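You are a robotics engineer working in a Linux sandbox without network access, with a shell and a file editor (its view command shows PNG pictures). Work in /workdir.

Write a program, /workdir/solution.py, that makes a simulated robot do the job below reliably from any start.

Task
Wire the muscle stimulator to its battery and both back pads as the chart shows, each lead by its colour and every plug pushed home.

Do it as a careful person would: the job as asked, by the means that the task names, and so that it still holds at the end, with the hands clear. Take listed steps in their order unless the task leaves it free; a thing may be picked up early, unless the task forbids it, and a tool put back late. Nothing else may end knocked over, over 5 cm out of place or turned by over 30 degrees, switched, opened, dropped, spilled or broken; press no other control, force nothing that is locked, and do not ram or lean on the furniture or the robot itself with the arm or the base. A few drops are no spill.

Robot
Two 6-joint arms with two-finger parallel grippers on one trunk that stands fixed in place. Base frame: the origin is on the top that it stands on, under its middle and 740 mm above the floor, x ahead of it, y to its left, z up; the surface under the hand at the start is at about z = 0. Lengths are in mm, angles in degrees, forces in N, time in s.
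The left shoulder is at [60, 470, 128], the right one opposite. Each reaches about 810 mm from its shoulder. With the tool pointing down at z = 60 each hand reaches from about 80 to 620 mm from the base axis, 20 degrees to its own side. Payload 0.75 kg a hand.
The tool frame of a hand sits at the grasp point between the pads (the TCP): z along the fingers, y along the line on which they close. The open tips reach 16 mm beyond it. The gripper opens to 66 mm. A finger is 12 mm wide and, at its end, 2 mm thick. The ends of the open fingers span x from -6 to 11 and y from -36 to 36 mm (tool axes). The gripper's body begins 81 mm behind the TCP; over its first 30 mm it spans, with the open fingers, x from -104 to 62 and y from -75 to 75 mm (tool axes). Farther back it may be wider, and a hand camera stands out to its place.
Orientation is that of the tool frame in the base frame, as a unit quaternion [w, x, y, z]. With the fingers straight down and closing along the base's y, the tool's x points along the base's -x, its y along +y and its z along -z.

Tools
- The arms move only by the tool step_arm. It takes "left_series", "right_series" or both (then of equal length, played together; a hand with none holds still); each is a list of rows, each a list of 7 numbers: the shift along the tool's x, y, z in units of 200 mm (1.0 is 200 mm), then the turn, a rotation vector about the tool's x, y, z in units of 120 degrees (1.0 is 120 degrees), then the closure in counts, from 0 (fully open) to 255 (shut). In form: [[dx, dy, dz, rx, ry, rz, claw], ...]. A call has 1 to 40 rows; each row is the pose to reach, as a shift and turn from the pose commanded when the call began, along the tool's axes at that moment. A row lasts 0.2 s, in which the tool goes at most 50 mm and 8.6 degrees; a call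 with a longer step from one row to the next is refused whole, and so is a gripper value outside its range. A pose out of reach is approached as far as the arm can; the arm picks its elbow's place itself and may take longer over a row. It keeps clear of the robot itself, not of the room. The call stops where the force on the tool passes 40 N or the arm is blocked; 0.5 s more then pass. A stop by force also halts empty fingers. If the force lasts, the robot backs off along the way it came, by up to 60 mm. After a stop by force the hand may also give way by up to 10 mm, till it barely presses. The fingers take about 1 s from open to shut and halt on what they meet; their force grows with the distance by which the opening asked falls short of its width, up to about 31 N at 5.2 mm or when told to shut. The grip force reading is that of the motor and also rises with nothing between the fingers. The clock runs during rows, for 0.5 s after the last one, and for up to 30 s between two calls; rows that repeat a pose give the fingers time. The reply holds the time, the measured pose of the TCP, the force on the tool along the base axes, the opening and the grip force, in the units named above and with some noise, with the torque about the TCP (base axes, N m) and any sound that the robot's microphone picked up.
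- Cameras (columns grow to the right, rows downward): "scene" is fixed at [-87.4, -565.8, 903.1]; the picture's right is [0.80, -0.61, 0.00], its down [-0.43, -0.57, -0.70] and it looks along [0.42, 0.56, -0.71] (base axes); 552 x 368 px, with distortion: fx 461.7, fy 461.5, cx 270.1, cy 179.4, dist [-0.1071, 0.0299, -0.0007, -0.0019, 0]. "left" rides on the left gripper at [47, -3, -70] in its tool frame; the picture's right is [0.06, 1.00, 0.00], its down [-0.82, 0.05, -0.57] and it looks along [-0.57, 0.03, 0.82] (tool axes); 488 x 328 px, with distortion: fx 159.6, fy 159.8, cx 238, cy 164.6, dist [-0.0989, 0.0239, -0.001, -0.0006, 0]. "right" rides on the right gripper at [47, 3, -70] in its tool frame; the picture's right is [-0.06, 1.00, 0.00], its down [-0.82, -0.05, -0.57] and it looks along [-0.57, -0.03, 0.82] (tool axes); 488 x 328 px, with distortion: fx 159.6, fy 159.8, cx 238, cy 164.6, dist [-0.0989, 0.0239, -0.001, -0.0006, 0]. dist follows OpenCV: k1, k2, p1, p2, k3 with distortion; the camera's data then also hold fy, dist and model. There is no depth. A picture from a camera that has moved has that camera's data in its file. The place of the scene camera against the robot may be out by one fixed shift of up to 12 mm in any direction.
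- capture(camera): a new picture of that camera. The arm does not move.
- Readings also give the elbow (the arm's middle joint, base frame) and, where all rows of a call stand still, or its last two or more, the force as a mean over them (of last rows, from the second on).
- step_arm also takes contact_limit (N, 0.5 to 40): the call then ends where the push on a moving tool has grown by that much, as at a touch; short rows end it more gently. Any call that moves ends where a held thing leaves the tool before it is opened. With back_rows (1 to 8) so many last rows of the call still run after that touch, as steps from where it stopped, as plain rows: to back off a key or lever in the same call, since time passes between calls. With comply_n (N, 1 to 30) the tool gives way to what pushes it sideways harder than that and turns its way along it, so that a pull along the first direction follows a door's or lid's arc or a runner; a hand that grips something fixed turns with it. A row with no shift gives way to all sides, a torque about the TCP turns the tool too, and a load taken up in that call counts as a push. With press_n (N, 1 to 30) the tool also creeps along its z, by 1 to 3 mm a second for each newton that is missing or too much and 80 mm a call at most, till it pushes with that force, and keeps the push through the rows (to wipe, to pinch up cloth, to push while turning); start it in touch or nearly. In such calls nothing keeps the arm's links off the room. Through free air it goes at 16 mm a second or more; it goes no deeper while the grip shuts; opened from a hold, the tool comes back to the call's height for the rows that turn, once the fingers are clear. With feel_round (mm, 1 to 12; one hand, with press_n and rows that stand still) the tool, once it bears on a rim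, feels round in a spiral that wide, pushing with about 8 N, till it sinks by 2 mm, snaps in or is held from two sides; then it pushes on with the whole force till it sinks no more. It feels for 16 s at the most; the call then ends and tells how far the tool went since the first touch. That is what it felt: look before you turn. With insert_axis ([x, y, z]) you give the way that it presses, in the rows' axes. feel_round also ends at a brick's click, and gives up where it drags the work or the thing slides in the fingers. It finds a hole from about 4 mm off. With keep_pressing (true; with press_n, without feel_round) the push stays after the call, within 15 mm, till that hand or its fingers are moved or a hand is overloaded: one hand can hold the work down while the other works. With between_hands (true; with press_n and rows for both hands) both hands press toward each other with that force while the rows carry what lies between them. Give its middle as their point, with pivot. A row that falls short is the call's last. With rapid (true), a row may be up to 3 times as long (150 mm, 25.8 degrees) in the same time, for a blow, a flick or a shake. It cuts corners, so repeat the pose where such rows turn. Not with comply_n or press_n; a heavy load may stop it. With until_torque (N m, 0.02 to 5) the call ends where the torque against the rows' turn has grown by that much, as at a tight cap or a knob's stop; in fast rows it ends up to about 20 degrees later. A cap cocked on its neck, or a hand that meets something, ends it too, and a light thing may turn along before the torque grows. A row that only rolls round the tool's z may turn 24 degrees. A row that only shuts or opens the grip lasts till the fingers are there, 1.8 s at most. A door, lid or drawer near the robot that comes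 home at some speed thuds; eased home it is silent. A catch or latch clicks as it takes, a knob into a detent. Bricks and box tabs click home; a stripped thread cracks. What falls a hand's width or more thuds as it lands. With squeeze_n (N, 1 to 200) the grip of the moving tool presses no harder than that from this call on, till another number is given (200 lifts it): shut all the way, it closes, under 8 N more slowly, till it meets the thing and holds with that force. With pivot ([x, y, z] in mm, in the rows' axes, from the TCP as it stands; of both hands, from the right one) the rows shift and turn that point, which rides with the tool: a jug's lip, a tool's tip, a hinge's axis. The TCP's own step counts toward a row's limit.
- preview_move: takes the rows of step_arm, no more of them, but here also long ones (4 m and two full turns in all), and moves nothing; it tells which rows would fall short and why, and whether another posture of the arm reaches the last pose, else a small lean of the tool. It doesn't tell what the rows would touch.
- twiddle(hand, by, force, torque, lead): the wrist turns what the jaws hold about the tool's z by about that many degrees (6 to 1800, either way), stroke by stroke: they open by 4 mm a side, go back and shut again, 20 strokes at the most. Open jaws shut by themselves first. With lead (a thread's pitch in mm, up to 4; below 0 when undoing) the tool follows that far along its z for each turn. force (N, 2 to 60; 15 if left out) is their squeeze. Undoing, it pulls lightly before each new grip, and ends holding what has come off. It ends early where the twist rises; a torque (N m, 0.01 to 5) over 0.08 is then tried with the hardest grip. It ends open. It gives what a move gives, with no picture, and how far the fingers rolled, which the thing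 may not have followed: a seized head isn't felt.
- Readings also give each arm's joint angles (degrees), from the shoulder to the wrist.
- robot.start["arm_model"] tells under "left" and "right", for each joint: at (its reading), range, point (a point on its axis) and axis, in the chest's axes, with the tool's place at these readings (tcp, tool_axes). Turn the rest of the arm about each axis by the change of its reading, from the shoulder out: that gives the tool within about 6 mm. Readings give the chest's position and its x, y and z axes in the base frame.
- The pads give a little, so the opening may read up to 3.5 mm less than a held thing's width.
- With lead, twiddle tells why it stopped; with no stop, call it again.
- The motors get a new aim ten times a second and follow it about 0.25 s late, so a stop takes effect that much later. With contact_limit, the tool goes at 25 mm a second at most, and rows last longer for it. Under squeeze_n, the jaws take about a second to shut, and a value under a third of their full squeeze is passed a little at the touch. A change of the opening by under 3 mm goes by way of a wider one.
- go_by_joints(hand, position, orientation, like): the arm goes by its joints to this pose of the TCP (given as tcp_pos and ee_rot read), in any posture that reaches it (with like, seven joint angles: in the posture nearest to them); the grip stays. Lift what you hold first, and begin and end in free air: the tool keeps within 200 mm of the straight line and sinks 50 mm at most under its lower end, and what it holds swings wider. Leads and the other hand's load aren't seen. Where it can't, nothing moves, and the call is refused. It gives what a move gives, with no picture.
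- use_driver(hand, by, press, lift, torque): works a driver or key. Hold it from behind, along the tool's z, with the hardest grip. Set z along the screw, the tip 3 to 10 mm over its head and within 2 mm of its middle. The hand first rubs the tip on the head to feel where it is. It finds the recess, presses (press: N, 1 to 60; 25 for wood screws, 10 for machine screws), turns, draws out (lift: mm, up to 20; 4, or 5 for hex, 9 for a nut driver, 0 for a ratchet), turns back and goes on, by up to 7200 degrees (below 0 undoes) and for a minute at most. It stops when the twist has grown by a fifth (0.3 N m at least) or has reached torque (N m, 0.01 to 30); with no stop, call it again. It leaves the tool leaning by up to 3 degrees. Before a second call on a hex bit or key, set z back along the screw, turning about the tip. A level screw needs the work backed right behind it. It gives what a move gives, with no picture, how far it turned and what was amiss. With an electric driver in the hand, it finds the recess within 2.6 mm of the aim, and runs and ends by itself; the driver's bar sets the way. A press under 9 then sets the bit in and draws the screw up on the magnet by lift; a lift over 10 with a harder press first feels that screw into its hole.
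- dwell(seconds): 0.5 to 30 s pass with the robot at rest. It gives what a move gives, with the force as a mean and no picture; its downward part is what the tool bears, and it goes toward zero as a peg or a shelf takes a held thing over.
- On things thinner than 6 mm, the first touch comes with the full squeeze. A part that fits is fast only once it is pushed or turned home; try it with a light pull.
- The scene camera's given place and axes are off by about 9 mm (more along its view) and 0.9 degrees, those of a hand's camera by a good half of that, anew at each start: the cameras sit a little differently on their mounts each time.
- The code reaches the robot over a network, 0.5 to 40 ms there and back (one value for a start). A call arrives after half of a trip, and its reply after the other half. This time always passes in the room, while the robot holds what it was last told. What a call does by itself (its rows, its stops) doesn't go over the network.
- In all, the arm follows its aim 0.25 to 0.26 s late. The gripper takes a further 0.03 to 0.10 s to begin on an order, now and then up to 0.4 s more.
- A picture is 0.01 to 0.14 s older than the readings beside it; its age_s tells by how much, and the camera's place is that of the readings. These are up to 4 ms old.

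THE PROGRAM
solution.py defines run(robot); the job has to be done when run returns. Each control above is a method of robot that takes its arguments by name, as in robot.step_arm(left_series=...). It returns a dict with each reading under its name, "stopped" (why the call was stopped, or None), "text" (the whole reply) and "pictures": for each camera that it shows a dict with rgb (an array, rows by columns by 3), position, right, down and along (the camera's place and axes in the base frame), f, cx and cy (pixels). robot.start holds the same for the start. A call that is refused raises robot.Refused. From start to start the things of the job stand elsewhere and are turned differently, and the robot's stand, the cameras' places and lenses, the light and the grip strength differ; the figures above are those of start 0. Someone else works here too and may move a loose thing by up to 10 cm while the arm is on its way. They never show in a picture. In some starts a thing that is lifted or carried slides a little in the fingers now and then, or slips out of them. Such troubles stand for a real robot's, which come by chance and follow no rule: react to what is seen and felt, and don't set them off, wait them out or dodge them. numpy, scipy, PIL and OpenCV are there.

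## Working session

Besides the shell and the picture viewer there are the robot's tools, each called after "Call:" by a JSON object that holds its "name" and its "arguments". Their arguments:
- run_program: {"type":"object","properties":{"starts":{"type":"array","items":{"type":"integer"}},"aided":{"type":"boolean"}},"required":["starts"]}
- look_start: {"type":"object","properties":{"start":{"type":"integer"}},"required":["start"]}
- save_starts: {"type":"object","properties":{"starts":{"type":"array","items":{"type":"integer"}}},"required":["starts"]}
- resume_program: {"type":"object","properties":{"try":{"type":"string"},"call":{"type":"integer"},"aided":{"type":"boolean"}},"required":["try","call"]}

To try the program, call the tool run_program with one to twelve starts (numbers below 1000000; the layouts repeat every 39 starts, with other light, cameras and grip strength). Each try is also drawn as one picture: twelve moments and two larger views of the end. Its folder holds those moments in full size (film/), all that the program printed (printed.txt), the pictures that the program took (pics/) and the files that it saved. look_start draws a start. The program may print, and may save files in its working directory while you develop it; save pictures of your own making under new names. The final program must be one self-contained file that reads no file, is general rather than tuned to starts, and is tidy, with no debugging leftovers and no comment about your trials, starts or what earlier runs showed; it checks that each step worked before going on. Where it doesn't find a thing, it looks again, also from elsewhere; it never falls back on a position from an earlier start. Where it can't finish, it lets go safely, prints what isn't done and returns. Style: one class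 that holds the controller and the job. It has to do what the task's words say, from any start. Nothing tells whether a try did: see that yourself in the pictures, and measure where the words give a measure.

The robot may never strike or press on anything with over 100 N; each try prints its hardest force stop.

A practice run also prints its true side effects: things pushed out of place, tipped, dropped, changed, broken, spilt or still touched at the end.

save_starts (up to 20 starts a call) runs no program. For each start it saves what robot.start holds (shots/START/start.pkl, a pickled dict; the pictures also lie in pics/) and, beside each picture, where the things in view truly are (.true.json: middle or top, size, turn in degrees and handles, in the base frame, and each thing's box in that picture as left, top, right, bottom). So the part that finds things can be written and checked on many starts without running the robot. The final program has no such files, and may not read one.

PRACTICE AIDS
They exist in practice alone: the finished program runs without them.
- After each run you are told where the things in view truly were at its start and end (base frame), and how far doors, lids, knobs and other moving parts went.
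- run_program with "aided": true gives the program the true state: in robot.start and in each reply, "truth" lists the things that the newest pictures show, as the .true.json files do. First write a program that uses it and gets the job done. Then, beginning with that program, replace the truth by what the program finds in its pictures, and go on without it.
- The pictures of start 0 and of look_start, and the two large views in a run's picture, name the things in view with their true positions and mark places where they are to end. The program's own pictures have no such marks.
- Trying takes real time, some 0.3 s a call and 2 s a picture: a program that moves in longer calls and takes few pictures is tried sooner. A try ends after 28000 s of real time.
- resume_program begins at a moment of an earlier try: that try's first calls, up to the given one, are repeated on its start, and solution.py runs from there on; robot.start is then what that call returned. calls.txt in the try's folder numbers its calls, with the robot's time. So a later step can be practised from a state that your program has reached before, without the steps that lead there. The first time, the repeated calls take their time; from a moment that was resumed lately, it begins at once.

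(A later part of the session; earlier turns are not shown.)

```bash
cd /workdir; cat src/a_head.py src/b_geom.py src/c_arm.py
```

```text
"""Wires the muscle stimulator to its battery and both back pads as the chart shows.

Lengths are in mm and angles in radians unless a name or a docstring says degrees.
A pose is a 4 x 4 matrix in the base frame.
"""
import itertools
from types import SimpleNamespace as Record

import cv2
import numpy as np
from scipy.ndimage import gaussian_filter1d, map_coordinates
from scipy.optimize import linear_sum_assignment

DEG = np.pi / 180
JOINTS = [0, 1, 3, 4, 5, 6]
UP = np.array([0.0, 0.0, 1.0])
TABLE = 3.5

# The soft joints: stiffness (N m / rad), the band in which friction holds them, and the
# sag of shoulder and elbow for each mm that the wrist stands out from them.
STIFFNESS = np.array([43.0, 265.0, 227.0, 10.4, 37.0, 10.4])
FRICTION = np.array([0.3, 0.5, 0.45, 0.2, 0.18, 0.22]) * DEG
SAG = np.array([0.0, 0.0017, 0.0020, 0.0, 0.0, 0.0]) * DEG
# How far the tool may come to rest behind its goal with nothing holding it back.
FREE_TRAIL = 2.6

ARM_REACH, HAND_LENGTH, TRUNK_RADIUS = 582.0, 200.0, 45.0

# Stations of the left hand as (x, y, z, heading, pitch, roll), the angles in degrees.
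REST = (290, 420, 210, 0, 0)
SURVEY_STATIONS = np.array([(300, 330, 150, -10, 42, 0), (265, 290, 85, 0, 8, 0), (290, 200, 140, -30, 40, 8),
                            (290, 60, 135, 10, 45, -5), (270, 40, 85, 0, 12, -22), (260, 150, 100, 25, 20, 10)])
SCAN_STATIONS = np.array([(350, 380, 190, 0, 18), (270, 380, 190, 0, 8), (240, 380, 190, 0, -12),
                          (240, 130, 190, 0, -12), (270, 130, 190, 0, 8), (350, 130, 190, 0, 18)])
TRAVEL_HEIGHT, HOVER, CLOSE_RANGE = 112.0, 70.0, 230.0
# The parts by which a lying plug can be taken: how high over the table the fingertips close on each, and
# how crowded the barrel must be for it to be chosen. Only a plug that is held by its barrel is plugged in.
TIP_GAPS = {"barrel": 1.5, "top": 4.0, "pin": 3.5, "cable": -1.5}
HANDICAPS = {"barrel": 0.0, "top": 0.55, "pin": 1.0, "cable": 0.8}
GRIP_PITCH, GRIP_OPENING, NARROW_OPENING = 15, 26.0, 21.0
SOFT_SQUEEZE, FULL_SQUEEZE = 8, 200
# How far the closing fingers squeeze a plug forward and down.
GRIP_CREEP = np.array([2.0, 0.0, -1.7])
# The most that a push adds to the joints' friction, before and after the pin has entered, and
# the reading at which any push ends (N).
ENTRY_FORCE, PUSH_FORCE, STRAIN_LIMIT = 6.0, 11.0, 29.0
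# Where the pin is aimed, to the left of and above a hole, in one try after the other.
AIMS = [(0, 0), (0, 0), (0, -2), (0, 2), (2, 0), (-2, 0), (0, -4), (0, 4)]

# The devices: half width, height of the front, and of a hump behind it.
DEVICES = {"left pad": (75, 70, 26), "battery": (35, 80, 0), "stimulator": (125, 85, 0), "right pad": (75, 70, 26)}
SOCKET_HEIGHT = 40.0
LABEL_RISE = 17.7
# Each socket: its device, its place along the front, and its place across the chart.
SOCKETS = {
    "A": ("left pad", -30, -172.0), "B": ("left pad", 30, -137.6),
    "OUT": ("battery", 0, -80.0), "POWER": ("stimulator", -96, -29.7),
    "1": ("stimulator", -48, -2.6), "2": ("stimulator", 0, 24.7),
    "3": ("stimulator", 48, 52.0), "4": ("stimulator", 96, 78.8),
    "C": ("right pad", -30, 134.7), "D": ("right pad", 30, 169.0),
}
CHART_FOOT, CHART_LEAN, CHART_SETBACK = 102.5, 29.3 * DEG, 118.0
CHART_LABEL_ROW, CHART_WIRE_ROWS = 228.8, (174, 177, 180)
# The shares of red, green and blue light that the chart's inks take from its paper.
INKS = {"yellow": (0.15, 0.3, 0.94), "blue": (0.715, 0.6, 0.36), "black": (0.575, 0.575, 0.58),
        "red": (0.33, 0.66, 0.675), "green": (0.66, 0.44, 0.61)}
CHART_SQUARES = [(-184.2, 83.0), (-184.2, 53.0), (-184.2, 23.0), (17.3, 83.0), (17.3, 53.0)]

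# The printed characters as strokes (x, y, x, y, ...), 14 units high.
GLYPHS = {
    "1": [(-3.5, 3.5, .5, 5.9, .5, -6), (-3.4, -6, 4.1, -6)],
    "2": [(-3.6, 3.5, -2.7, 5.5, 0, 6.2, 2.6, 5.4, 3.2, 3.2, 2.1, .9, -2.4, -3, -3.7, -5.9, 3.7, -5.9)],
    "3": [(-3.5, 3.9, -2.4, 5.7, 0, 6.2, 2.3, 5.5, 2.9, 3.4, 1.7, 1, -.7, .3),
          (-.7, .3, 2.1, -.4, 3.5, -3, 2.6, -5.4, 0, -6.1, -2.7, -5.5, -3.8, -3.7)],
    "4": [(2.1, -6, 2.1, 5.9, 1.4, 5.9, -4.5, -3, 4.3, -3)],
    "A": [(-5.5, -6, -.6, 5.8, .4, 5.8, 5.3, -6), (-3.5, -2.4, 3.3, -2.4)],
    "B": [(.4, .2, 3.7, -.8, 4.8, -3, 3.8, -5.3, .9, -6, -4.7, -6, -4.7, 5.9),
          (-4.7, 5.9, .4, 5.9, 3, 5.3, 3.7, 3.4, 2.7, 1.2, .4, .2, -4.7, .2)],
    "C": [(4.6, 3.9, 2.7, 5.5, .3, 6.1, -2.5, 5.3, -4.5, 3, -5.3, 0),
          (4.6, -3.9, 2.7, -5.5, .3, -6.1, -2.5, -5.3, -4.5, -3, -5.3, 0)],
    "D": [(-4.6, -5.9, -4.6, 5.9, -.5, 5.9, 3, 4.7, 4.9, .2, 3.1, -4.5, -.3, -5.9, -4.6, -5.9)],
    "O": [(0, 6.1, 2.8, 5.3, 4.8, 3, 5.6, 0, 4.8, -3, 2.8, -5.3, 0, -6.1),
          (0, 6.1, -2.8, 5.3, -4.8, 3, -5.6, 0, -4.8, -3, -2.8, -5.3, 0, -6.1)],
    "U": [(-4.7, 6, -4.7, -2, -3.6, -5, 0, -6.1, 3.6, -5, 4.7, -2, 4.7, 6)],
    "T": [(-5, 5.9, 5, 5.9), (0, 5.9, 0, -5.9)],
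}
OUT_LETTERS = {"O": -11.8, "U": 1.4, "T": 13.1}
STAMP_SCALE = 4

# Edges of a finger's outline as (x, out from the opening, z) in the tool frame.
FINGER_EDGES = np.array([
    [(14.7, 15.1, -15.1), (8.6, 2.3, 14.6)], [(7.4, 0.1, 15.8), (-0.8, -0.1, 15.3)],
    [(-2.0, 0.1, 13.5), (-23.2, 6.1, -45.2)], [(-18.4, 7.8, -60.7), (-18.5, 7.8, -62.9)],
    [(8.3, 5.2, -32.8), (10.4, 5.9, -42.6)], [(11.6, 6.3, -44.9), (17.6, 6.8, -51.2)],
    [(16.0, 7.8, -56.0), (7.5, 7.8, -56.0)]])
FINGER_CORNERS = np.array([
    (-2, 0, 16), (8.6, 0, 16), (8.6, 2.3, 15), (-25, 6.2, -50), (-19, 7.8, -81), (19, 6, -38),
    (27, 7, -50), (21, 28, -38), (26, 31, -46), (-25, 31, -52), (20, 36, -70), (-19, 36, -81)])
BODY = np.array([(x, y, -81) for x in (-35, 0, 35) for y in (-75, -50, 50, 75)]
                + [(x, y, z) for x, z in ((-104, -81), (-70, -81), (45, -62), (65, -70)) for y in (-25, 25)])
FULL_OPENING = 66.0

# The leads' colours as log(red / green) and log(blue / green), taken against the table's.
TINTS = {"yellow": (0.35, -1.21), "blue": (-0.25, 0.43), "black": (0.18, -0.11),
         "red": (1.14, -0.17), "green": (-0.57, -0.66)}
# A cable's length, and the span within which it is slack however it runs.
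CABLE_LENGTH, SLACK_SPAN = 480.0, 190.0
# A plug's frame sits in the middle of its barrel, with x along the pin.
PLUG_RADIUS, HALF_BARREL, CABLE_RADIUS = 8.0, 14.0, 2.1
PIN_LENGTH = {**dict.fromkeys(TINTS, 14.0), "black": 10.0}
# Barrel, sleeve and the start of the cable, each as rings of points.
PLUG_PARTS = [
    np.array([(along, radius * np.cos(angle), radius * np.sin(angle))
              for along, radius in rings for angle in np.arange(0, 360, 15) * DEG])
    for rings in ([(13.7, 8), (-12.7, 8), (-14, 6.7)], [(-10, 5.5), (-24, 3.1)], [(-20, 2.1), (-33, 2.1)])]
# Edges of a held plug's barrel, each from one (along, radius, degrees from the top) to another.
PLUG_EDGES = np.array([
    [(along, radius * np.sin(angle * DEG), radius * np.cos(angle * DEG))
     for along, radius, angle in np.linspace(start, end, 13)]
    for start, end in [((13.7, 7.9, -70), (13.7, 7.9, 0)), ((13.7, 7.9, 0), (13.7, 7.9, 70)),
                       ((-13.1, 7.6, 95), (-13.1, 7.6, 140)), ((-13.1, 7.6, -95), (-13.1, 7.6, -140)),
                       ((-12, 7.85, 86), (13, 7.85, 86)), ((-12, 7.85, -86), (13, 7.85, -86)),
                       ((-13.2, 7.4, -60), (-13.2, 7.4, 60))]])


class Wiring:
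    """The controller and the job."""

    class Setback(Exception):
        """A step did not work out."""

    def __init__(self, robot):
        self.robot = robot
        self.reading = robot.start
        self.left, self.right = self.arms = [self.make_arm("left", 1), self.make_arm("right", -1)]
        self.marks = self.make_marks()
        self.places = {}
        self.wiring, self.lanes = {}, {}
        self.plugs = []
        self.filled, self.home = set(), set()
        self.tried = {socket: [] for socket in SOCKETS}
        self.snapped = self.popped = False
        self.scans = 0

    # ------------------------------------------------------------------ geometry

    @staticmethod
    def turn(vector):
        return cv2.Rodrigues(np.array(vector, float))[0]

    @staticmethod
    def turn_vector(rotation):
        skew = np.array([rotation[2, 1] - rotation[1, 2], rotation[0, 2] - rotation[2, 0],
                         rotation[1, 0] - rotation[0, 1]]) / 2
        if np.linalg.norm(skew) < 1e-3 and np.trace(rotation) > 0:
            return skew
        return cv2.Rodrigues(np.array(rotation))[0].ravel()

    @staticmethod
    def pose(position, rotation):
        matrix = np.eye(4)
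        matrix[:3, :3], matrix[:3, 3] = rotation, position
        return matrix

    @staticmethod
    def frame(*axes):
        """The rotation that is nearest to these three axes."""
        u, _, v = np.linalg.svd(np.column_stack(axes))
        return u @ v

    @staticmethod
    def apply(pose, points):
        return np.asarray(points, float) @ pose[:3, :3].T + pose[:3, 3]

    @staticmethod
    def within(pose, points):
        return (np.asarray(points, float) - pose[:3, 3]) @ pose[:3, :3]

    @staticmethod
    def shifted(pose, shift):
        result = pose.copy()
        result[:3, 3] += shift
        return result

    @staticmethod
    def ahead(heading):
        return np.array([np.cos(heading), np.sin(heading), 0.0])

    def attitude(self, heading=0.0, pitch=0.0, roll=0.0):
        """Fingers down, pitched forward, rolled to the left and headed that way (degrees)."""
        return (self.turn([0, 0, heading * DEG]) @ self.turn([roll * DEG, 0, 0])
                @ self.turn([0, -pitch * DEG, 0]) @ np.diag([-1.0, 1.0, -1.0]))

    def difference(self, start, end):
        return np.r_[end[:3, 3] - start[:3, 3], self.turn_vector(end[:3, :3] @ start[:3, :3].T)]

    def between(self, start, end, step, step_degrees):
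        """Evenly spaced poses from after start up to end."""
        change = self.difference(start, end)
        count = int(max(np.linalg.norm(change[:3]) / step,
                        np.linalg.norm(change[3:]) / DEG / step_degrees)) + 1
        return [self.pose(start[:3, 3] + part * change[:3], self.turn(part * change[3:]) @ start[:3, :3])
                for part in np.arange(1, count + 1) / count]

    @staticmethod
    def fit(unknowns, terms, rounds=6, nudge=1e-5):
        """Robust least squares, in place.

        unknowns: (array, its expected value, its spread). terms: (function that gives errors
        in units of their spread, the arrays on which it depends).
        """
        ends = np.cumsum([len(array) for array, _, _ in unknowns])
        slots = {id(array): range(end - len(array), end) for (array, _, _), end in zip(unknowns, ends)}
        prior = np.concatenate([np.ones(len(array)) / np.square(spread) for array, _, spread in unknowns])
        for _ in range(rounds):
            normal = np.diag(prior)
            slope = prior * np.concatenate([array - mean for array, mean, _ in unknowns])
            for function, arrays in terms:
                error, columns, index = function(), [], []
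                for array in arrays:
                    for k, slot in enumerate(slots.get(id(array), ())):
                        array[k] += nudge
                        columns.append((function() - error) / nudge)
                        array[k] -= nudge
                        index.append(slot)
                weighted = np.array(columns) / (1 + (error / 2.5) ** 2)
                normal[np.ix_(index, index)] += weighted @ np.array(columns).T
                slope[index] += weighted @ error
            step = np.linalg.solve(normal, slope)
            for array, _, _ in unknowns:
                array -= step[slots[id(array)]]

    # ------------------------------------------------------------------ the arms

    def make_arm(self, side, sign):
        """An arm's model. Its true joint angles are the readings plus offset plus drift."""
        start = self.robot.start
        model, picture = start["arm_model"][side], start["pictures"][side]
        chest = np.round(start["chest position"])
        axes = np.array(model["axis"], float)[JOINTS]
        home = self.pose(model["tcp"] + chest, self.frame(*model["tool_axes"]))
        mount = np.linalg.inv(home) @ self.told_camera(picture)
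        return Record(
            side=side, sign=sign, home=home, home_angles=np.array(model["at"])[JOINTS] * DEG,
            axes=axes / np.linalg.norm(axes, axis=1, keepdims=True),
            points=np.array(model["point"])[JOINTS] + chest, limits=np.array(model["range"])[JOINTS] * DEG,
            offset=np.zeros(6), drift=np.zeros(6), told_mount=mount, mount_error=np.zeros(6),
            command=home, command_known=False, opening=FULL_OPENING, bias=np.zeros(6), friction=FRICTION.copy(),
            sense=np.zeros(6), wanted=None, lens=self.make_lens(picture), held=None)

    def chain(self, arm, angles):
        """The tool's pose, and each joint's axis and a point on it."""
        rotation, shift = np.eye(3), np.zeros(3)
        axes, points = np.empty((6, 3)), np.empty((6, 3))
        for k, change in enumerate(angles - arm.home_angles):
            axes[k], points[k] = rotation @ arm.axes[k], rotation @ arm.points[k] + shift
            rotation = rotation @ self.turn(arm.axes[k] * change)
            shift = points[k] - rotation @ arm.points[k]
        return self.pose(shift, rotation) @ arm.home, axes, points

    def forward(self, arm, angles):
        return self.chain(arm, angles)[0]

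    def inverse(self, arm, pose, seed=None):
        """The joint angles for a pose, or None if it is out of reach."""
        if seed is None:
            out = pose[:2, 3] - arm.points[0, :2]
            bearing = np.arctan2(out[1], out[0])
            twist = (np.arctan2(-pose[0, 1], pose[1, 1]) - bearing + np.pi) % (2 * np.pi) - np.pi
            seed = np.array([-arm.sign * bearing, 0.2, 1.6, 0.0, 1.3, arm.sign * twist])
        angles = np.array(seed, float)
        for _ in range(30):
            reached, axes, points = self.chain(arm, angles)
            jacobian = np.vstack([np.cross(axes, reached[:3, 3] - points).T, axes.T])
            step = np.linalg.lstsq(jacobian, self.difference(reached, pose), rcond=None)[0]
            size = np.abs(step).max()
            angles += step * 0.4 / max(size, 0.4)
            if size < 1e-4:
                inside = (angles > arm.limits[:, 0] + 3 * DEG) & (angles < arm.limits[:, 1] - 3 * DEG)
                return angles if inside.all() else None
        return None

    def read_angles(self, arm):
        """The joint readings, refined by the finer reading of the tool's place."""
        angles = np.array(self.reading[arm.side + "_joint angles"])[JOINTS] * DEG
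        pose, axes, points = self.chain(arm, angles)
        jacobian = np.cross(axes, pose[:3, 3] - points).T
        error = self.reading[arm.side + "_tcp_pos"] - pose[:3, 3]
        return angles + jacobian.T @ np.linalg.solve(jacobian @ jacobian.T + 200.0 ** 2 * np.eye(3), error)

    def angles(self, arm):
        return self.read_angles(arm) + arm.offset + arm.drift

    def tool(self, arm):
        return self.forward(arm, self.angles(arm))

    def mount(self, arm):
        """The camera's pose in the tool frame."""
        return self.pose(arm.told_mount[:3, 3] + arm.mount_error[:3],
                         self.turn(arm.mount_error[3:]) @ arm.told_mount[:3, :3])

    def sag(self, arm, angles):
        _, axes, points = self.chain(arm, angles)
        return -SAG * np.cross(axes, points[4] - points)[:, 2]

    def width(self, arm):
        return self.reading[arm.side + "_gripper_width"]

    def rows(self, arm, poses):
        claw = float(np.clip(255 * (1 - arm.opening / FULL_OPENING), 0, 255))
        steps = [np.linalg.inv(arm.command) @ pose for pose in poses]
        return [np.r_[step[:3, 3] / 200, self.turn_vector(step[:3, :3]) / (120 * DEG), claw].tolist() for step in steps]

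    def send(self, commands, hold=0, **options):
        """Plays (arm, commanded poses) pairs together. False if the robot stopped on the way."""
        tracks = []
        for arm, poses in commands:
            track = [arm.command]
            for pose in poses:
                track += self.between(track[-1], pose, 48, 8.2)
            tracks.append((arm, track[1:]))
        count = max(len(track) for _, track in tracks) + hold
        for first in range(0, count, 20):
            parts = [(arm, [track[min(k, len(track) - 1)] for k in range(first, min(first + 20, count))])
                     for arm, track in tracks]
            series = {arm.side + "_series": self.rows(arm, part) for arm, part in parts}
            self.reading = self.robot.step_arm(**series, **options)
            for arm, part in parts:
                arm.command = part[-1]
            sounds = self.reading.get("heard") or ""
            self.snapped |= "snap" in sounds
            self.popped |= "pop" in sounds
            if self.reading["stopped"]:
                for arm, _ in tracks:
                    arm.command, arm.command_known = self.forward(arm, self.read_angles(arm)), False
                return False
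        return True

    def command_for(self, arm, angles, torques=0.0):
        """The pose to command so that the joints stand at these angles and exert these torques."""
        lead = arm.bias + arm.friction * arm.sense - self.sag(arm, angles) + torques / STIFFNESS
        return self.forward(arm, angles - arm.offset - arm.drift + lead)

    def route(self, arm, goals, step=35.0):
        """Joint angles that lead the true tool straight through the goals, turning it as its joints allow."""
        route = [self.angles(arm)]
        for goal in goals:
            first, last = route[-1], self.inverse(arm, goal)
            if last is None:
                continue
            start = self.forward(arm, first)[:3, 3]
            count = int(max(np.linalg.norm(goal[:3, 3] - start) / step, abs(last - first).max() / (7 * DEG))) + 1
            for part in np.arange(1, count + 1) / count:
                seed = first + part * (last - first)
                pose = self.pose(start + part * (goal[:3, 3] - start), self.forward(arm, seed)[:3, :3])
                angles = self.inverse(arm, pose, seed)
                route.append(seed if angles is None else angles)
        return route[1:]

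    def plan(self, arm, route):
        """The arm and the commands that take it along a route."""
        arm.wanted, commands = self.angles(arm), []
        for angles in route:
            arm.sense = np.clip(arm.sense + (angles - arm.wanted) / (0.05 * DEG), -1, 1)
            arm.wanted = angles
            commands.append(self.command_for(arm, angles))
        return arm, commands or [arm.command]

    def travel(self, arm, route, free=True):
        """Follows a route. In free air, what each joint falls short teaches its sag and friction."""
        arrived = self.send([self.plan(arm, route)], 1)
        if arrived and free:
            short = np.clip(arm.wanted - self.angles(arm), -0.4 * DEG, 0.4 * DEG)
            arm.bias += 0.35 * short
            arm.friction = np.clip(arm.friction + 0.15 * short * arm.sense, 0.3 * FRICTION, 2 * FRICTION)
        return arrived

    def move(self, arm, *goals, step=35.0, free=True):
        return self.travel(arm, self.route(arm, goals, step), free)

    def levers(self, arm, point):
        """How far, in m, a point that rides with the tool goes for a radian of each joint."""
        _, axes, points = self.chain(arm, self.angles(arm))
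        return np.cross(axes, point - points) / 1000

    def give(self, arm, point, direction):
        """How many mm a point that rides with the tool gives way to a newton from that direction."""
        return 1000 * (np.square(self.levers(arm, point) @ direction) / STIFFNESS).sum()

    def pull(self, arm, source):
        """How hard the hand is pulled towards a point, going by how much more it trails than friction explains."""
        place = self.tool(arm)[:3, 3]
        away = (place - source) / np.linalg.norm(place - source)
        return ((self.forward(arm, arm.wanted)[:3, 3] - place) @ away - FREE_TRAIL) / self.give(arm, place, away)

    def exert(self, arm, goal, point, force):
        """Leads the tool to a near goal while it pushes at the point with that force."""
        angles = self.angles(arm)
        wanted = self.inverse(arm, goal, angles)
        wanted = angles if wanted is None else wanted
        arm.sense = np.clip((wanted - angles) / (0.1 * DEG), -1, 1)
        command = self.command_for(arm, wanted, self.levers(arm, point) @ force)
        return self.send([(arm, self.between(arm.command, command, 15, 3))])

    def set_opening(self, arm, opening):
        arm.opening = opening
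        return self.send([(arm, [arm.command])], 1)

    def shut(self, arm, squeeze=FULL_SQUEEZE):
        arm.opening = 0
        return self.send([(arm, [arm.command])], 1, squeeze_n=squeeze)

    def anchor(self, arm):
        """Makes the commanded pose known by naming it outright. The hand must be in free air."""
        rotation = self.turn_vector(arm.command[:3, :3])
        angle = np.linalg.norm(rotation)
        try:
            self.reading = self.robot.go_by_joints(
                hand=arm.side, position=arm.command[:3, 3].tolist(),
                orientation=np.r_[np.cos(angle / 2), np.sin(angle / 2) * rotation / angle].tolist(),
                like=self.reading[arm.side + "_joint angles"])
            arm.command_known = not self.reading["stopped"]
        except self.robot.Refused:
            arm.command_known = False
```

```bash
cd /workdir; cat src/f_hand.py
```

```text
    # ------------------------------------------------------------------ choosing poses

    def clearance(self, pose, opening, spare=None):
        """How far the hand stays from devices, chart, trunk and the plugs in all sockets but one."""
        fingers = self.fingers(opening)
        part = np.linspace(0, 1, 12)[:, None, None, None]
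        points = self.apply(pose, np.vstack([(part * fingers + (1 - part) * fingers[:, :1]).reshape(-1, 3), BODY]))
        gaps = [self.within(self.face("chart"), points)[:, 2], np.hypot(points[:, 0], points[:, 1]) - TRUNK_RADIUS]
        for owner, (half_width, height, hump) in DEVICES.items():
            across, up, out = self.within(self.face(owner), points).T
            gaps.append(np.max([abs(across) - half_width, up - height - np.clip(-out - 15, 0, hump), out], axis=0))
        for socket in self.filled - {spare}:
            mouth, inward = self.socket_place(socket)
            nearest = mouth - np.outer(np.clip((mouth - points) @ inward, 0, 30), inward)
            gaps.append(np.linalg.norm(points - nearest, axis=1) - PLUG_RADIUS)
        return np.min(gaps)

    def reaches(self, arm, pose):
        wrist = self.apply(pose, [0, 0, -HAND_LENGTH])
        return np.linalg.norm(wrist - arm.points[1]) < ARM_REACH and self.inverse(arm, pose) is not None

    def allowed(self, arm, pose):
        """Asks the robot whether it could take a pose near its own base."""
        if np.linalg.norm(pose[:2, 3] - arm.points[0, :2]) > 300:
            return True
        rows = self.rows(arm, [self.command_for(arm, self.inverse(arm, pose))])
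        try:
            return "every row is in reach" in self.robot.preview_move(**{arm.side + "_series": rows})["text"]
        except self.robot.Refused:
            return False

    def grasp_pose(self, spot, way):
        """The tool's pose round a lying plug or a spot of its cable, with the fingertips near the table."""
        rotation = self.attitude(spot.heading / DEG + way.flip, way.pitch, way.roll)
        tips = TABLE + TIP_GAPS[spot.part]
        depth = (spot.place[2] + (self.fingers(2 * spot.radius) @ rotation[2]).min() - tips) / rotation[2, 2]
        return self.pose(spot.place - rotation @ [0.5, 0, depth], rotation)

    def choose_grasp(self, arms, spot, direct):
        """The easiest way for one of these arms to take a spot, or None. A direct way suits plugging in."""
        ways, flips, tilts = [], [0] if direct else [0, 180], [0, -7, 7] + ([] if direct else [20, -25])
        opening = GRIP_OPENING if spot.apart or spot.behind else NARROW_OPENING
        for flip, tilt, roll in itertools.product(flips, tilts, (0, 8, -8, 16, -16, 25, -25)):
            way = Record(spot=spot, direct=direct, flip=flip, pitch=tilt + GRIP_PITCH * (spot.part == "barrel"),
                         roll=roll, opening=opening + 2 * (spot.radius - PLUG_RADIUS))
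            pose = self.grasp_pose(spot, way)
            above = self.shifted(pose, -HOVER * pose[:3, 2])
            gap = min(self.clearance(step, way.opening) for step in [pose, *self.between(pose, above, 30, 10)])
            cost = abs(roll) + 1.5 * abs(tilt) + flip / 4 + 8 * max(4 - gap, 0)
            ways += [(cost + np.linalg.norm(spot.place - arm.points[1]) / 20, arm, way, pose, above)
                     for arm in arms if gap > -4]
        for _, arm, way, pose, above in sorted(ways, key=lambda entry: entry[0]):
            if self.reaches(arm, pose) and self.reaches(arm, above) and self.allowed(arm, pose):
                return Record(arm=arm, **vars(way))
        return None

    def choose_way(self, spots, socket):
        """The way to take the first of these spots that can be taken, or None."""
        for spot in spots:
            way = spot.part == "barrel" and self.choose_grasp(self.servers(socket), spot, True)
            way = way or self.choose_grasp(self.arms, spot, False)
            if way:
                return way
        return None

    def handles(self, plug, socket):
        """The spots by which to take a plug. The barrel comes first, unless it is crowded or has failed."""
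        def cost(spot):
            same = [abs(spot.behind - other.behind) < 12 for other in self.tried[socket] if other.part == spot.part]
            if spot is plug:
                return spot.crowding + len(same)
            return (spot.crowding + HANDICAPS[spot.part] + abs(spot.behind - 33) / 300 * (spot.part == "cable")
                    + 0.3 * (detours + len(same) + sum(same)))

        detours = sum(spot.part != "barrel" for spot in self.tried[socket])
        return sorted([plug, *plug.handles], key=cost)

    def front(self):
        """How far ahead the devices' fronts are when they stand against the batten."""
        return self.places["chart"][0] - CHART_SETBACK

    def slack(self, socket):
        """How far a socket can give way before its device stands against the batten."""
        return max(self.front() - self.socket_place(socket)[0][0], 0)

    def seat(self, socket, back=0.0, roll=0.0):
        """The pose of a plug that stands so far out of its home in a socket."""
        mouth, inward = self.socket_place(socket)
        rotation = np.column_stack([inward, np.cross(UP, inward), UP]) @ self.turn([roll * DEG, 0, 0])
        return self.pose(mouth - (HALF_BARREL + back) * inward, rotation)

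    def usual_grip(self):
        """A well held plug's pose in the tool frame."""
        return self.pose([0.5, 0, 11], self.attitude(0, GRIP_PITCH).T)

    def roll_for(self, arm, socket, spare=7):
        """The least lean to its own side (degrees) with which an arm reaches that far beyond a socket, or None."""
        back = -self.slack(socket) - spare
        for roll in -arm.sign * np.arange(0, 25, 4):
            if self.reaches(arm, self.seat(socket, back, roll) @ np.linalg.inv(self.usual_grip())):
                return roll
        return None

    def servers(self, socket):
        """The arms that can plug into a socket, the nearer one first."""
        across = self.socket_place(socket)[0][1]
        return [arm for arm in sorted(self.arms, key=lambda arm: -arm.sign * across)
                if self.roll_for(arm, socket, spare=10) is not None]

    # ------------------------------------------------------------------ taking and laying down

    def rise(self, arm):
        """Draws the hand back along its fingers, then up to where it passes over everything."""
        for _ in range(2):
            pose = self.tool(arm)
            missing = TRAVEL_HEIGHT - pose[2, 3]
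            if missing > 12:
                clear = self.shifted(pose, -min(missing, HOVER) * pose[:3, 2])
                clear = clear if self.reaches(arm, clear) else self.shifted(pose, missing / 2 * UP)
                self.move(arm, clear, self.shifted(clear, (TRAVEL_HEIGHT - clear[2, 3]) * UP), step=20, free=False)
        if not arm.command_known:
            self.anchor(arm)

    def park(self, arm):
        rest = self.station(arm, *REST)
        if np.linalg.norm(self.tool(arm)[:3, 3] - rest[:3, 3]) > 20:
            self.rise(arm)
            self.move(arm, rest)

    def go(self, arm, goal):
        """Takes a hand to a pose by a way over everything, with the other arm out of the way."""
        self.park(self.right if arm is self.left else self.left)
        change, goals, step = self.difference(self.tool(arm), goal), [goal], 20
        if np.linalg.norm(change[:2]) > 25 or np.linalg.norm(change[3:]) > 20 * DEG:
            self.rise(arm)
            goals, step = [self.shifted(goal, max(TRAVEL_HEIGHT - goal[2, 3], 0) * UP), goal], 25 if arm.held else 35
        ties = [socket for socket in self.filled if arm.held and self.wiring[socket] == arm.held.colour]
        if ties:
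            self.carry(arm, goals, self.seat(ties[0])[:3, 3])
        elif not self.move(arm, *goals, step=step):
            raise self.Setback(f"the {arm.side} hand was stopped on its way")

    def draw(self, arm, goals, tie, limit):
        """Moves through the goals, feeling the cable's pull after each stretch away from the tie.

        False if it stopped where the pull passed the limit (N).
        """
        route, first = self.route(arm, goals, 18), 0
        spans = [max(np.linalg.norm(self.forward(arm, angles)[:3, 3] - tie), SLACK_SPAN)
                 for angles in [self.angles(arm), *route]]
        for last in range(1, len(spans)):
            outward = spans[last] - min(spans[first:last])
            if outward > 12 or last == len(route):
                if not self.travel(arm, route[first:last], free=False):
                    raise self.Setback(f"the {arm.side} hand was stopped on its way")
                if outward > 0 and self.pull(arm, tie) > limit:
                    return False
                first = last
        return True

    def carry(self, arm, goals, tie):
        """Carries a plug whose lead is plugged in at the tie."""
        for limit in (0.4, 1.5, 3.5):
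            if self.draw(arm, goals, tie, limit):
                return
            self.unhook(arm, tie)
        raise self.Setback(f"the {arm.held.colour} cable is caught")

    def unhook(self, arm, tie):
        """Slackens a cable that has hooked round another plug, and draws it off that towards the robot."""
        pose = self.tool(arm)
        out = (pose[:3, 3] - tie) * [1, 1, 0]
        span = np.linalg.norm(out)
        self.move(arm, self.shifted(pose, -70 * out / span), step=18, free=False)
        self.rise(arm)
        for bearing in np.sign(out[1]) * np.arange(145, 100, -5):
            detour = [self.pose([*tie[:2], TRAVEL_HEIGHT] + radius * self.ahead(bearing * DEG),
                                self.attitude(bearing / 2))
                      for radius in (span - 50, min(span + 100, CABLE_LENGTH - 70))]
            if all(goal[0, 3] > 140 and np.linalg.norm(goal[:2, 3] - arm.points[0, :2]) > 190
                   and self.reaches(arm, goal) for goal in detour):
                self.draw(arm, detour, tie, 1.5)
                return

    def look_at(self, arm, point, back, aside, height, pitch):
        """A picture of a point from before it."""
        for nearer in range(0, 300, 20):
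            goal = self.pose([point[0] - back, point[1] + aside + arm.sign * nearer, height],
                             self.attitude(-np.arctan2(arm.sign * nearer, back + 60) / DEG, pitch))
            if self.reaches(arm, goal):
                break
        self.go(arm, goal)
        return self.look(arm)

    def settle(self, arm, goal, point, tolerance, tries=6):
        """Moves until a point of the tool is at its goal within the tolerance along each tool axis."""
        for _ in range(tries):
            if not self.move(arm, goal, step=12):
                raise self.Setback(f"the {arm.side} hand was stopped near its goal")
            if (abs(self.within(goal, self.apply(self.tool(arm), point)) - point) < tolerance).all():
                return

    def sight(self, view, plug, reach):
        """A plug as a picture shows it near where it was last seen, or None."""
        near = [(other.score - distance / 300, other) for other in self.note_plugs(view, [plug.colour])
                for distance in [np.linalg.norm(other.place - plug.place)] if distance < reach]
        return max(near, key=lambda entry: entry[0], default=(0, None))[1]

    def close_in(self, plug, socket):
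        """Follows a plug until a hand sees it from right above, or failing that from near by."""
        for _ in range(3):
            last, way = plug, self.choose_way([plug], socket)
            arm = way.arm if way else self.left if last.place[1] > 0 else self.right
            self.plugs, plug = [other for other in self.plugs if other is not last], None
            if way:
                goal, arm.opening = self.grasp_pose(last, way), way.opening
                self.go(arm, self.shifted(goal, goal[:3, :3] @ [-16, 0, -HOVER]))
                plug = self.sight(self.look(arm), last, 130)
            if plug is None:
                arm.opening = FULL_OPENING
                plug = self.sight(self.look_at(arm, last.place, 0, 0, 125, 10), last, 130)
            if plug is None:
                raise self.Setback(f"the {last.colour} plug is not where it was seen")
            if np.linalg.norm(plug.place - last.place) < 12 and np.cos(plug.heading - last.heading) > 0.95:
                break
        return plug

    def take(self, way, socket):
        """Picks a plug up from the table.

        Among other leads the fingers come down shut and part them as they open, and they hold softly
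        until it is clear that they have caught none of them.
        """
        arm, spot, goal = way.arm, way.spot, self.grasp_pose(way.spot, way)
        self.tried[socket].append(spot)
        change = self.difference(self.tool(arm), self.shifted(goal, -HOVER * goal[:3, 2]))
        arm.opening = way.opening
        if np.linalg.norm(change[:3]) > 30 or np.linalg.norm(change[3:]) > 12 * DEG:
            self.go(arm, self.shifted(goal, -HOVER * goal[:3, 2]))
        if not spot.apart and not spot.behind:
            self.set_opening(arm, 1)
        self.settle(arm, self.shifted(goal, -23 * goal[:3, 2]), [0, 0, 12], [2, 1.5, 3], 3)
        if arm.opening != way.opening:
            self.set_opening(arm, way.opening)
        seen = not spot.behind and self.sight(self.look(arm), spot, 6)
        if seen and np.cos(seen.heading - spot.heading) > 0.95:
            spot.place, spot.heading, spot.apart = seen.place, seen.heading, spot.apart and seen.apart
            goal = self.grasp_pose(spot, way)
        self.settle(arm, self.shifted(goal, -8 * goal[:3, 2]), [0, 0, 12], [1.3, 1.3, 1], 3)
        self.move(arm, goal, step=5, free=False)
        high = self.tool(arm)[2, 3] - goal[2, 3]
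        if high > (2 if spot.part == "cable" else 0.8):
            self.move(arm, self.shifted(goal, -min(high, 2.5) * UP), step=5, free=False)
        self.shut(arm, FULL_SQUEEZE if spot.apart else SOFT_SQUEEZE)
        lying, beside = self.within(self.tool(arm) @ self.pose(0, self.attitude()),
                                    [spot.place, spot.place + self.ahead(spot.heading + np.pi / 2)])
        lying += (beside - lying) * lying[1] / (lying[1] - beside[1]) + GRIP_CREEP
        self.hold(arm, socket, [*lying, way.flip * DEG, way.pitch * DEG * (1 if way.flip else -1)], spot.behind)
        self.plugs = [other for other in self.plugs if other.colour != spot.colour
                      or (np.linalg.norm(other.place - spot.place) > 15 + abs(spot.behind) and other.score > 0.6)]
        self.lift(arm, spot.apart and not spot.behind)
        if way.direct and not spot.apart:
            self.shut(arm)

    def hold(self, arm, socket, state, behind=0):
        arm.held = Record(socket=socket, colour=self.wiring[socket], behind=behind,
                          taken=np.array(state), state=np.array(state))

    def lift(self, arm, apart):
        """Lifts what the fingers have closed on, and puts it back unless that is the one lead alone.

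        Beside a plug that seemed to lie apart, only the black lead can have been overlooked.
        """
        low = self.tool(arm)
        self.rise(arm)
        high, view = self.tool(arm), self.look(arm)
        try:
            self.check_grip(view)
            self.check_alone(arm, view, ["black"] if apart else TINTS)
        except self.Setback:
            if self.width(arm) > 0.6:
                self.move(arm, high, self.shifted(low, -20 * low[:3, 2]), step=20, free=False)
            if self.width(arm) > 11:
                self.move(arm, self.shifted(low, 3 * UP), step=7, free=False)
            self.let_go(arm)
            raise

    def check_alone(self, arm, view, colours):
        """Checks that none of these leads has come along. What only lies behind the fingers shifts as they move."""
        pose, suspects = self.tool(arm), True
        aside = np.sign(self.within(pose, arm.points[0])[1]) * pose[:3, 1]
        ahead = np.cross(pose[:3, 1], UP)
        stations = [self.shifted(pose, shift)
                    for shift in (25 * aside, 20 * aside + 25 * ahead, 40 * aside - 15 * ahead + 20 * UP)]
        swing = -np.clip(np.arctan2(ahead[1], ahead[0]), -45 * DEG, 45 * DEG)
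        stations.append(self.pose(stations[-1][:3, 3], self.turn(swing * UP) @ pose[:3, :3]))
        for station in (None, *stations):
            if station is not None:
                self.move(arm, station, step=15, free=False)
                view = self.look(arm)
                self.check_grip(view)
            seen, on_barrel = self.snags(view, colours)
            if (seen & suspects).sum((0, 1)).max() < 30:
                return
            suspects = (cv2.dilate(np.uint8(seen & suspects), self.disc(7)) > 0) | on_barrel
        raise self.Setback("another lead was caught in the fingers")

    def check_grip(self, view):
        """Measures how the plug sits in the fingers now."""
        held = view.arm.held
        if view.width < (0.6 if held.behind else 11):
            raise self.Setback(f"the {held.colour} plug is not in the fingers")
        if not held.behind:
            state, score = self.fit_grip(view, held.taken)
            held.state = state if score > 0.15 else held.state

    def lay_pose(self, arm, place, heading):
        """The tool's pose in which the held plug lies at that place."""
        spot = place - arm.held.behind * self.ahead(heading)
        lying = self.plug_pose([*spot[:2], TABLE + PLUG_RADIUS + 1, heading, 0])
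        goal = lying @ np.linalg.inv(self.grip(arm.held.state))
        goal[2, 3] += max(TABLE + 1.5 - self.apply(goal, self.fingers(GRIP_OPENING))[..., 2].min(), 0)
        return goal

    def lay(self, arm, place, heading):
        """Lays the held plug on the table and lets go. One that dangles lands first, and its cable behind it."""
        goal, dangling = self.lay_pose(arm, place, heading), max(arm.held.behind - 20, 0)
        self.go(arm, self.shifted(goal, (20 + abs(arm.held.behind)) * UP + 0.8 * dangling * self.ahead(heading)))
        self.move(arm, goal, step=7, free=False)
        self.let_go(arm)

    def let_go(self, arm):
        """Opens the fingers, draws back, and notes where the plug has come to lie."""
        colour, arm.held = arm.held.colour, None
        self.set_opening(arm, GRIP_OPENING)
        self.rise(arm)
        self.set_opening(arm, FULL_OPENING)
        self.note_plugs(self.look(arm), [colour])

    def lay_down(self, arm):
        """Lays the held plug on a clear spot near by, from which a hand can take it to its socket."""
        held, servers = arm.held, self.servers(arm.held.socket)
        taker = servers[0] if len(servers) == 1 else arm
        now = self.tool(arm) @ self.grip(held.state)
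        sides = self.places["right pad"][1] - 90, self.places["left pad"][1] + 90
        if taker is arm:
            across = np.clip(arm.sign * max(arm.sign * now[1, 3], 60), *sides)
            heading = np.clip(np.arctan2(now[1, 0], now[0, 0]), -70 * DEG, 70 * DEG)
        else:
            across, heading = -60 * arm.sign, -45 * DEG * arm.sign
        middle = np.array([np.clip(now[0, 3], 200, self.front() - 110), across])
        self.go(arm, self.pose([middle[0] + 20, across + 60 * arm.sign, 160], self.attitude(0, 8)))
        view = self.look(arm)
        self.check_grip(view)
        self.read_tints(view)
        grid, shown = self.table_grid(view, TABLE + CABLE_RADIUS, 3.0)
        clear = {colour: shown & (self.flatten(view, share, grid) < 0.3) for colour, share in view.shares.items()}
        room = np.min([3 * cv2.distanceTransform(np.uint8(mask), cv2.DIST_L2, 5) + 10 * (colour == held.colour)
                       for colour, mask in clear.items()], axis=0)
        merit = np.minimum(room, 30) - np.abs(grid[..., :2] - middle) @ [0.06, 0.1]
        merit -= 50 * ((grid[..., 1] < sides[0]) | (grid[..., 1] > sides[1]) | (grid[..., 0] < 130))
        for place in grid.reshape(-1, 3)[np.argsort(-merit.ravel())[:2500:5]]:
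            goal = self.lay_pose(arm, place, heading)
            again = self.plug_pose([*place[:2], TABLE + PLUG_RADIUS, heading, 0]) @ np.linalg.inv(self.usual_grip())
            if all(self.reaches(hand, self.shifted(pose, 60 * UP + [8, -8 * hand.sign, 0]))
                   and self.clearance(pose, GRIP_OPENING) > 15 for hand, pose in ((arm, goal), (taker, again))):
                self.tried[held.socket] = [spot for spot in self.tried[held.socket] if spot.part != "barrel"]
                return self.lay(arm, place, heading)
        raise self.Setback(f"no room to lay the {held.colour} plug down")

    # ------------------------------------------------------------------ plugging in

    def tip(self, arm):
        """The place of the held plug's tip."""
        length = HALF_BARREL + PIN_LENGTH[arm.held.colour]
        return self.apply(self.tool(arm) @ self.grip(arm.held.state), [length, 0, 0])

    def line_up(self, arm, socket, roll, gap, aim=0.0):
        """Holds the pin's tip that far before a socket, the more exactly the nearer it is."""
        grip, pin = self.grip(arm.held.state), PIN_LENGTH[arm.held.colour]
        goal = self.shifted(self.seat(socket, pin + gap, roll) @ np.linalg.inv(grip), aim)
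        if self.inverse(arm, goal) is None:
            raise self.Setback(f"socket {socket} is out of reach")
        if np.linalg.norm(self.difference(self.tool(arm), goal)[1:3]) > 20:
            self.go(arm, goal)
        tolerance = (0.6 + gap / 12) * np.array([2, 1, 1])
        self.settle(arm, goal, self.apply(grip, [HALF_BARREL + pin, 0, 0]), tolerance)

    def follow_socket(self, arm, socket):
        """Sights the socket between the fingers. False if it is not where it was."""
        view, owner = self.look(arm), SOCKETS[socket][0]
        self.check_grip(view)
        self.match_marks(view, 6, [owner])
        own = [mark.socket == socket for mark, _ in view.seen]
        if not any(own) or np.abs(self.mark_errors(view)[own]).max(1).min() > 3.5:
            return False
        place = self.places[owner]
        self.adjust([view], [(place, place.copy(), [0.7, 0.7, 0.2 * DEG])], 0.2)
        arm.drift = view.drift.copy()
        return True

    def slant(self, arm, inward):
        """How the camera's line of sight over the pin's tip falls for each mm into a socket."""
        ray = self.tip(arm) - (self.tool(arm) @ self.mount(arm))[:3, 3]
        return ray / (ray @ inward) - inward

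    def push(self, arm, socket, roll, aim=None):
        """Feeds the pin into a socket until it snaps home or goes no farther. True if it is well in.

        The tip comes down the line of sight, which meets the hole however far off that is, and keeps the height
        at which it touches. With no aim, the pin is in the hole already. The joints are soft, so what the plug
        falls short of each step is kept as a force along its axis, a smaller one till the pin has entered.
        A loose device slides back and squares up against the batten; the hand turns with it.
        """
        pin = PIN_LENGTH[arm.held.colour]
        from_tip = np.linalg.inv(self.grip(arm.held.state) @ self.pose([HALF_BARREL + pin, 0, 0], np.eye(3)))
        mouth, inward = self.socket_place(socket)
        skew, slack, slant = self.places[SOCKETS[socket][0]][2], self.slack(socket), self.slant(arm, inward)
        point, left = self.tip(arm), np.cross(UP, inward)
        line, heading, force, lift = np.r_[point[:2], mouth[2]], skew, 0.0, 0.0
        touched = entered = aim is None
        self.snapped = False
        for _ in range(70):
            depth = (point - mouth) @ inward
            if not touched:
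                line = mouth + aim + np.clip(depth + (1.5 if force < 0.3 else -0.7), -3, 1.2) * slant
                touched = force > 1 or depth > 4
            if not entered and depth > 4.5 + (slack if force > 2.5 else 0):
                entered, line = True, np.r_[point[:2], line[2] + np.clip(point[2] - line[2], -0.5, 1)]
            if force > (PUSH_FORCE if entered else ENTRY_FORCE) or depth > pin + slack + 8:
                break
            heading = skew * np.clip(1 - (depth - pin + 4) / (slack + 2), 0, 1)
            ahead, miss = self.ahead(heading), line - point
            lift = np.clip(lift + 0.5 * touched * (miss[2] - np.clip(miss[2], -0.8, 0.8)), -4, 4)
            step = (2.5 if force < 5 else 1.5) * ahead + (0.3 if entered else 1) * (miss @ left) * left
            goal = self.pose(point + step + (miss[2] + lift) * UP,
                             self.turn(heading * UP) @ self.turn([roll * DEG, 0, 0]))
            going = self.exert(arm, goal @ from_tip, point, force * ahead)
            moved, point = (self.tip(arm) - point) @ ahead, self.tip(arm)
            strain = -ahead @ self.reading[arm.side + "_ft_force"]
            if self.snapped or not going or self.width(arm) < 11 or strain > STRAIN_LIMIT:
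                break
            lacking = (2.5 - moved) / self.give(arm, point, ahead)
            force = max(force + np.clip(lacking * min(1 + force / 2, 2.2), -2, 1.2), 0)
        self.exert(arm, self.tool(arm), point, np.zeros(3))
        depth = (self.tip(arm) - mouth) @ inward
        inside = pin if self.snapped else np.clip(depth - slack, 0, pin)
        if depth > 4:
            self.put_socket(socket, self.tip(arm) - inside * self.ahead(heading), heading)
        return inside > 7

    def put_socket(self, socket, mouth, heading):
        """Notes that a socket's device has moved to there."""
        owner, along, _ = SOCKETS[socket]
        self.places[owner][:] = *(mouth + along * self.ahead(heading + np.pi / 2))[:2], heading

    def back_out(self, arm, socket):
        """Draws the pin straight back from a socket. False if the socket has come along with it."""
        mouth, inward = self.socket_place(socket)
        way_back = 18 + (self.tip(arm) - mouth) @ inward
        self.move(arm, self.shifted(self.tool(arm), -way_back * inward), step=5, free=False)
        view = self.look(arm)
        self.check_grip(view)
        self.match_marks(view, 8, [SOCKETS[socket][0]])
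        if any(mark.socket == socket for mark, _ in view.seen):
            return True
        self.put_socket(socket, self.tip(arm) - 5 * inward, np.arctan2(inward[1], inward[0]))
        return False

    def take_again(self, arm, socket, roll, gap, aside):
        """Takes a plug that sticks in its socket, squarely."""
        grip = self.usual_grip()
        goal = self.seat(socket, gap, roll) @ self.pose([0, aside, 0], np.eye(3)) @ np.linalg.inv(grip)
        arm.opening = GRIP_OPENING
        self.go(arm, self.shifted(goal, -45 * goal[:3, 2]))
        self.settle(arm, goal, grip[:3, 3], [1.5, 0.8, 0.8])
        self.shut(arm)
        self.hold(arm, socket, [-0.5, 0, -11, 0, -GRIP_PITCH * DEG])

    def approach(self, arm, socket, gaps):
        """Brings the pin up to a socket, sighting it at each gap. Gives the hand's lean."""
        trusted = False
        for _ in range(3):
            roll = self.roll_for(arm, socket)
            if roll is None:
                raise self.Setback(f"socket {socket} is out of reach")
            if self.clearance(self.seat(socket, 2, roll) @ np.linalg.inv(self.grip(arm.held.state)), 16) < 0:
                raise self.Setback(f"the {arm.held.colour} plug sits askew in the fingers")
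            for gap in gaps:
                self.line_up(arm, socket, roll, gap)
                if not self.follow_socket(arm, socket) and gap > 10 and not trusted:
                    break
            else:
                return roll
            # Either the device has moved, or a cable hides the socket from here.
            before = self.socket_place(socket)[0]
            self.find_device(arm, socket)
            gaps, trusted = (40, 18, 9), np.linalg.norm(self.socket_place(socket)[0] - before) < 3
        raise self.Setback(f"socket {socket} does not stay in its place")

    def plug_in(self, arm, socket):
        """Puts the held plug into a socket and lets go of it there."""
        self.find_device(arm, socket)
        if self.popped:
            raise self.Setback("a plug was pulled out")
        for count, (left, up) in enumerate(AIMS):
            roll = self.approach(arm, socket, (14,) if count else (40, 18, 9))
            inward = self.socket_place(socket)[1]
            aim = left * np.cross(UP, inward) + up * UP
            self.line_up(arm, socket, roll, 4.5, aim - 5 * self.slant(arm, inward))
            if self.push(arm, socket, roll, aim):
                break
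            if not self.back_out(arm, socket):
                self.push(arm, socket, roll)
                break
            if not arm.command_known:
                self.line_up(arm, socket, roll, 40)
                self.anchor(arm)
        else:
            raise self.Setback(f"the {arm.held.colour} plug did not go into socket {socket}")
        self.filled.add(socket)
        self.tried[socket].clear()
        self.leave_plug(arm)

    def leave_plug(self, arm):
        arm.held = None
        self.set_opening(arm, GRIP_OPENING)
        self.rise(arm)
```

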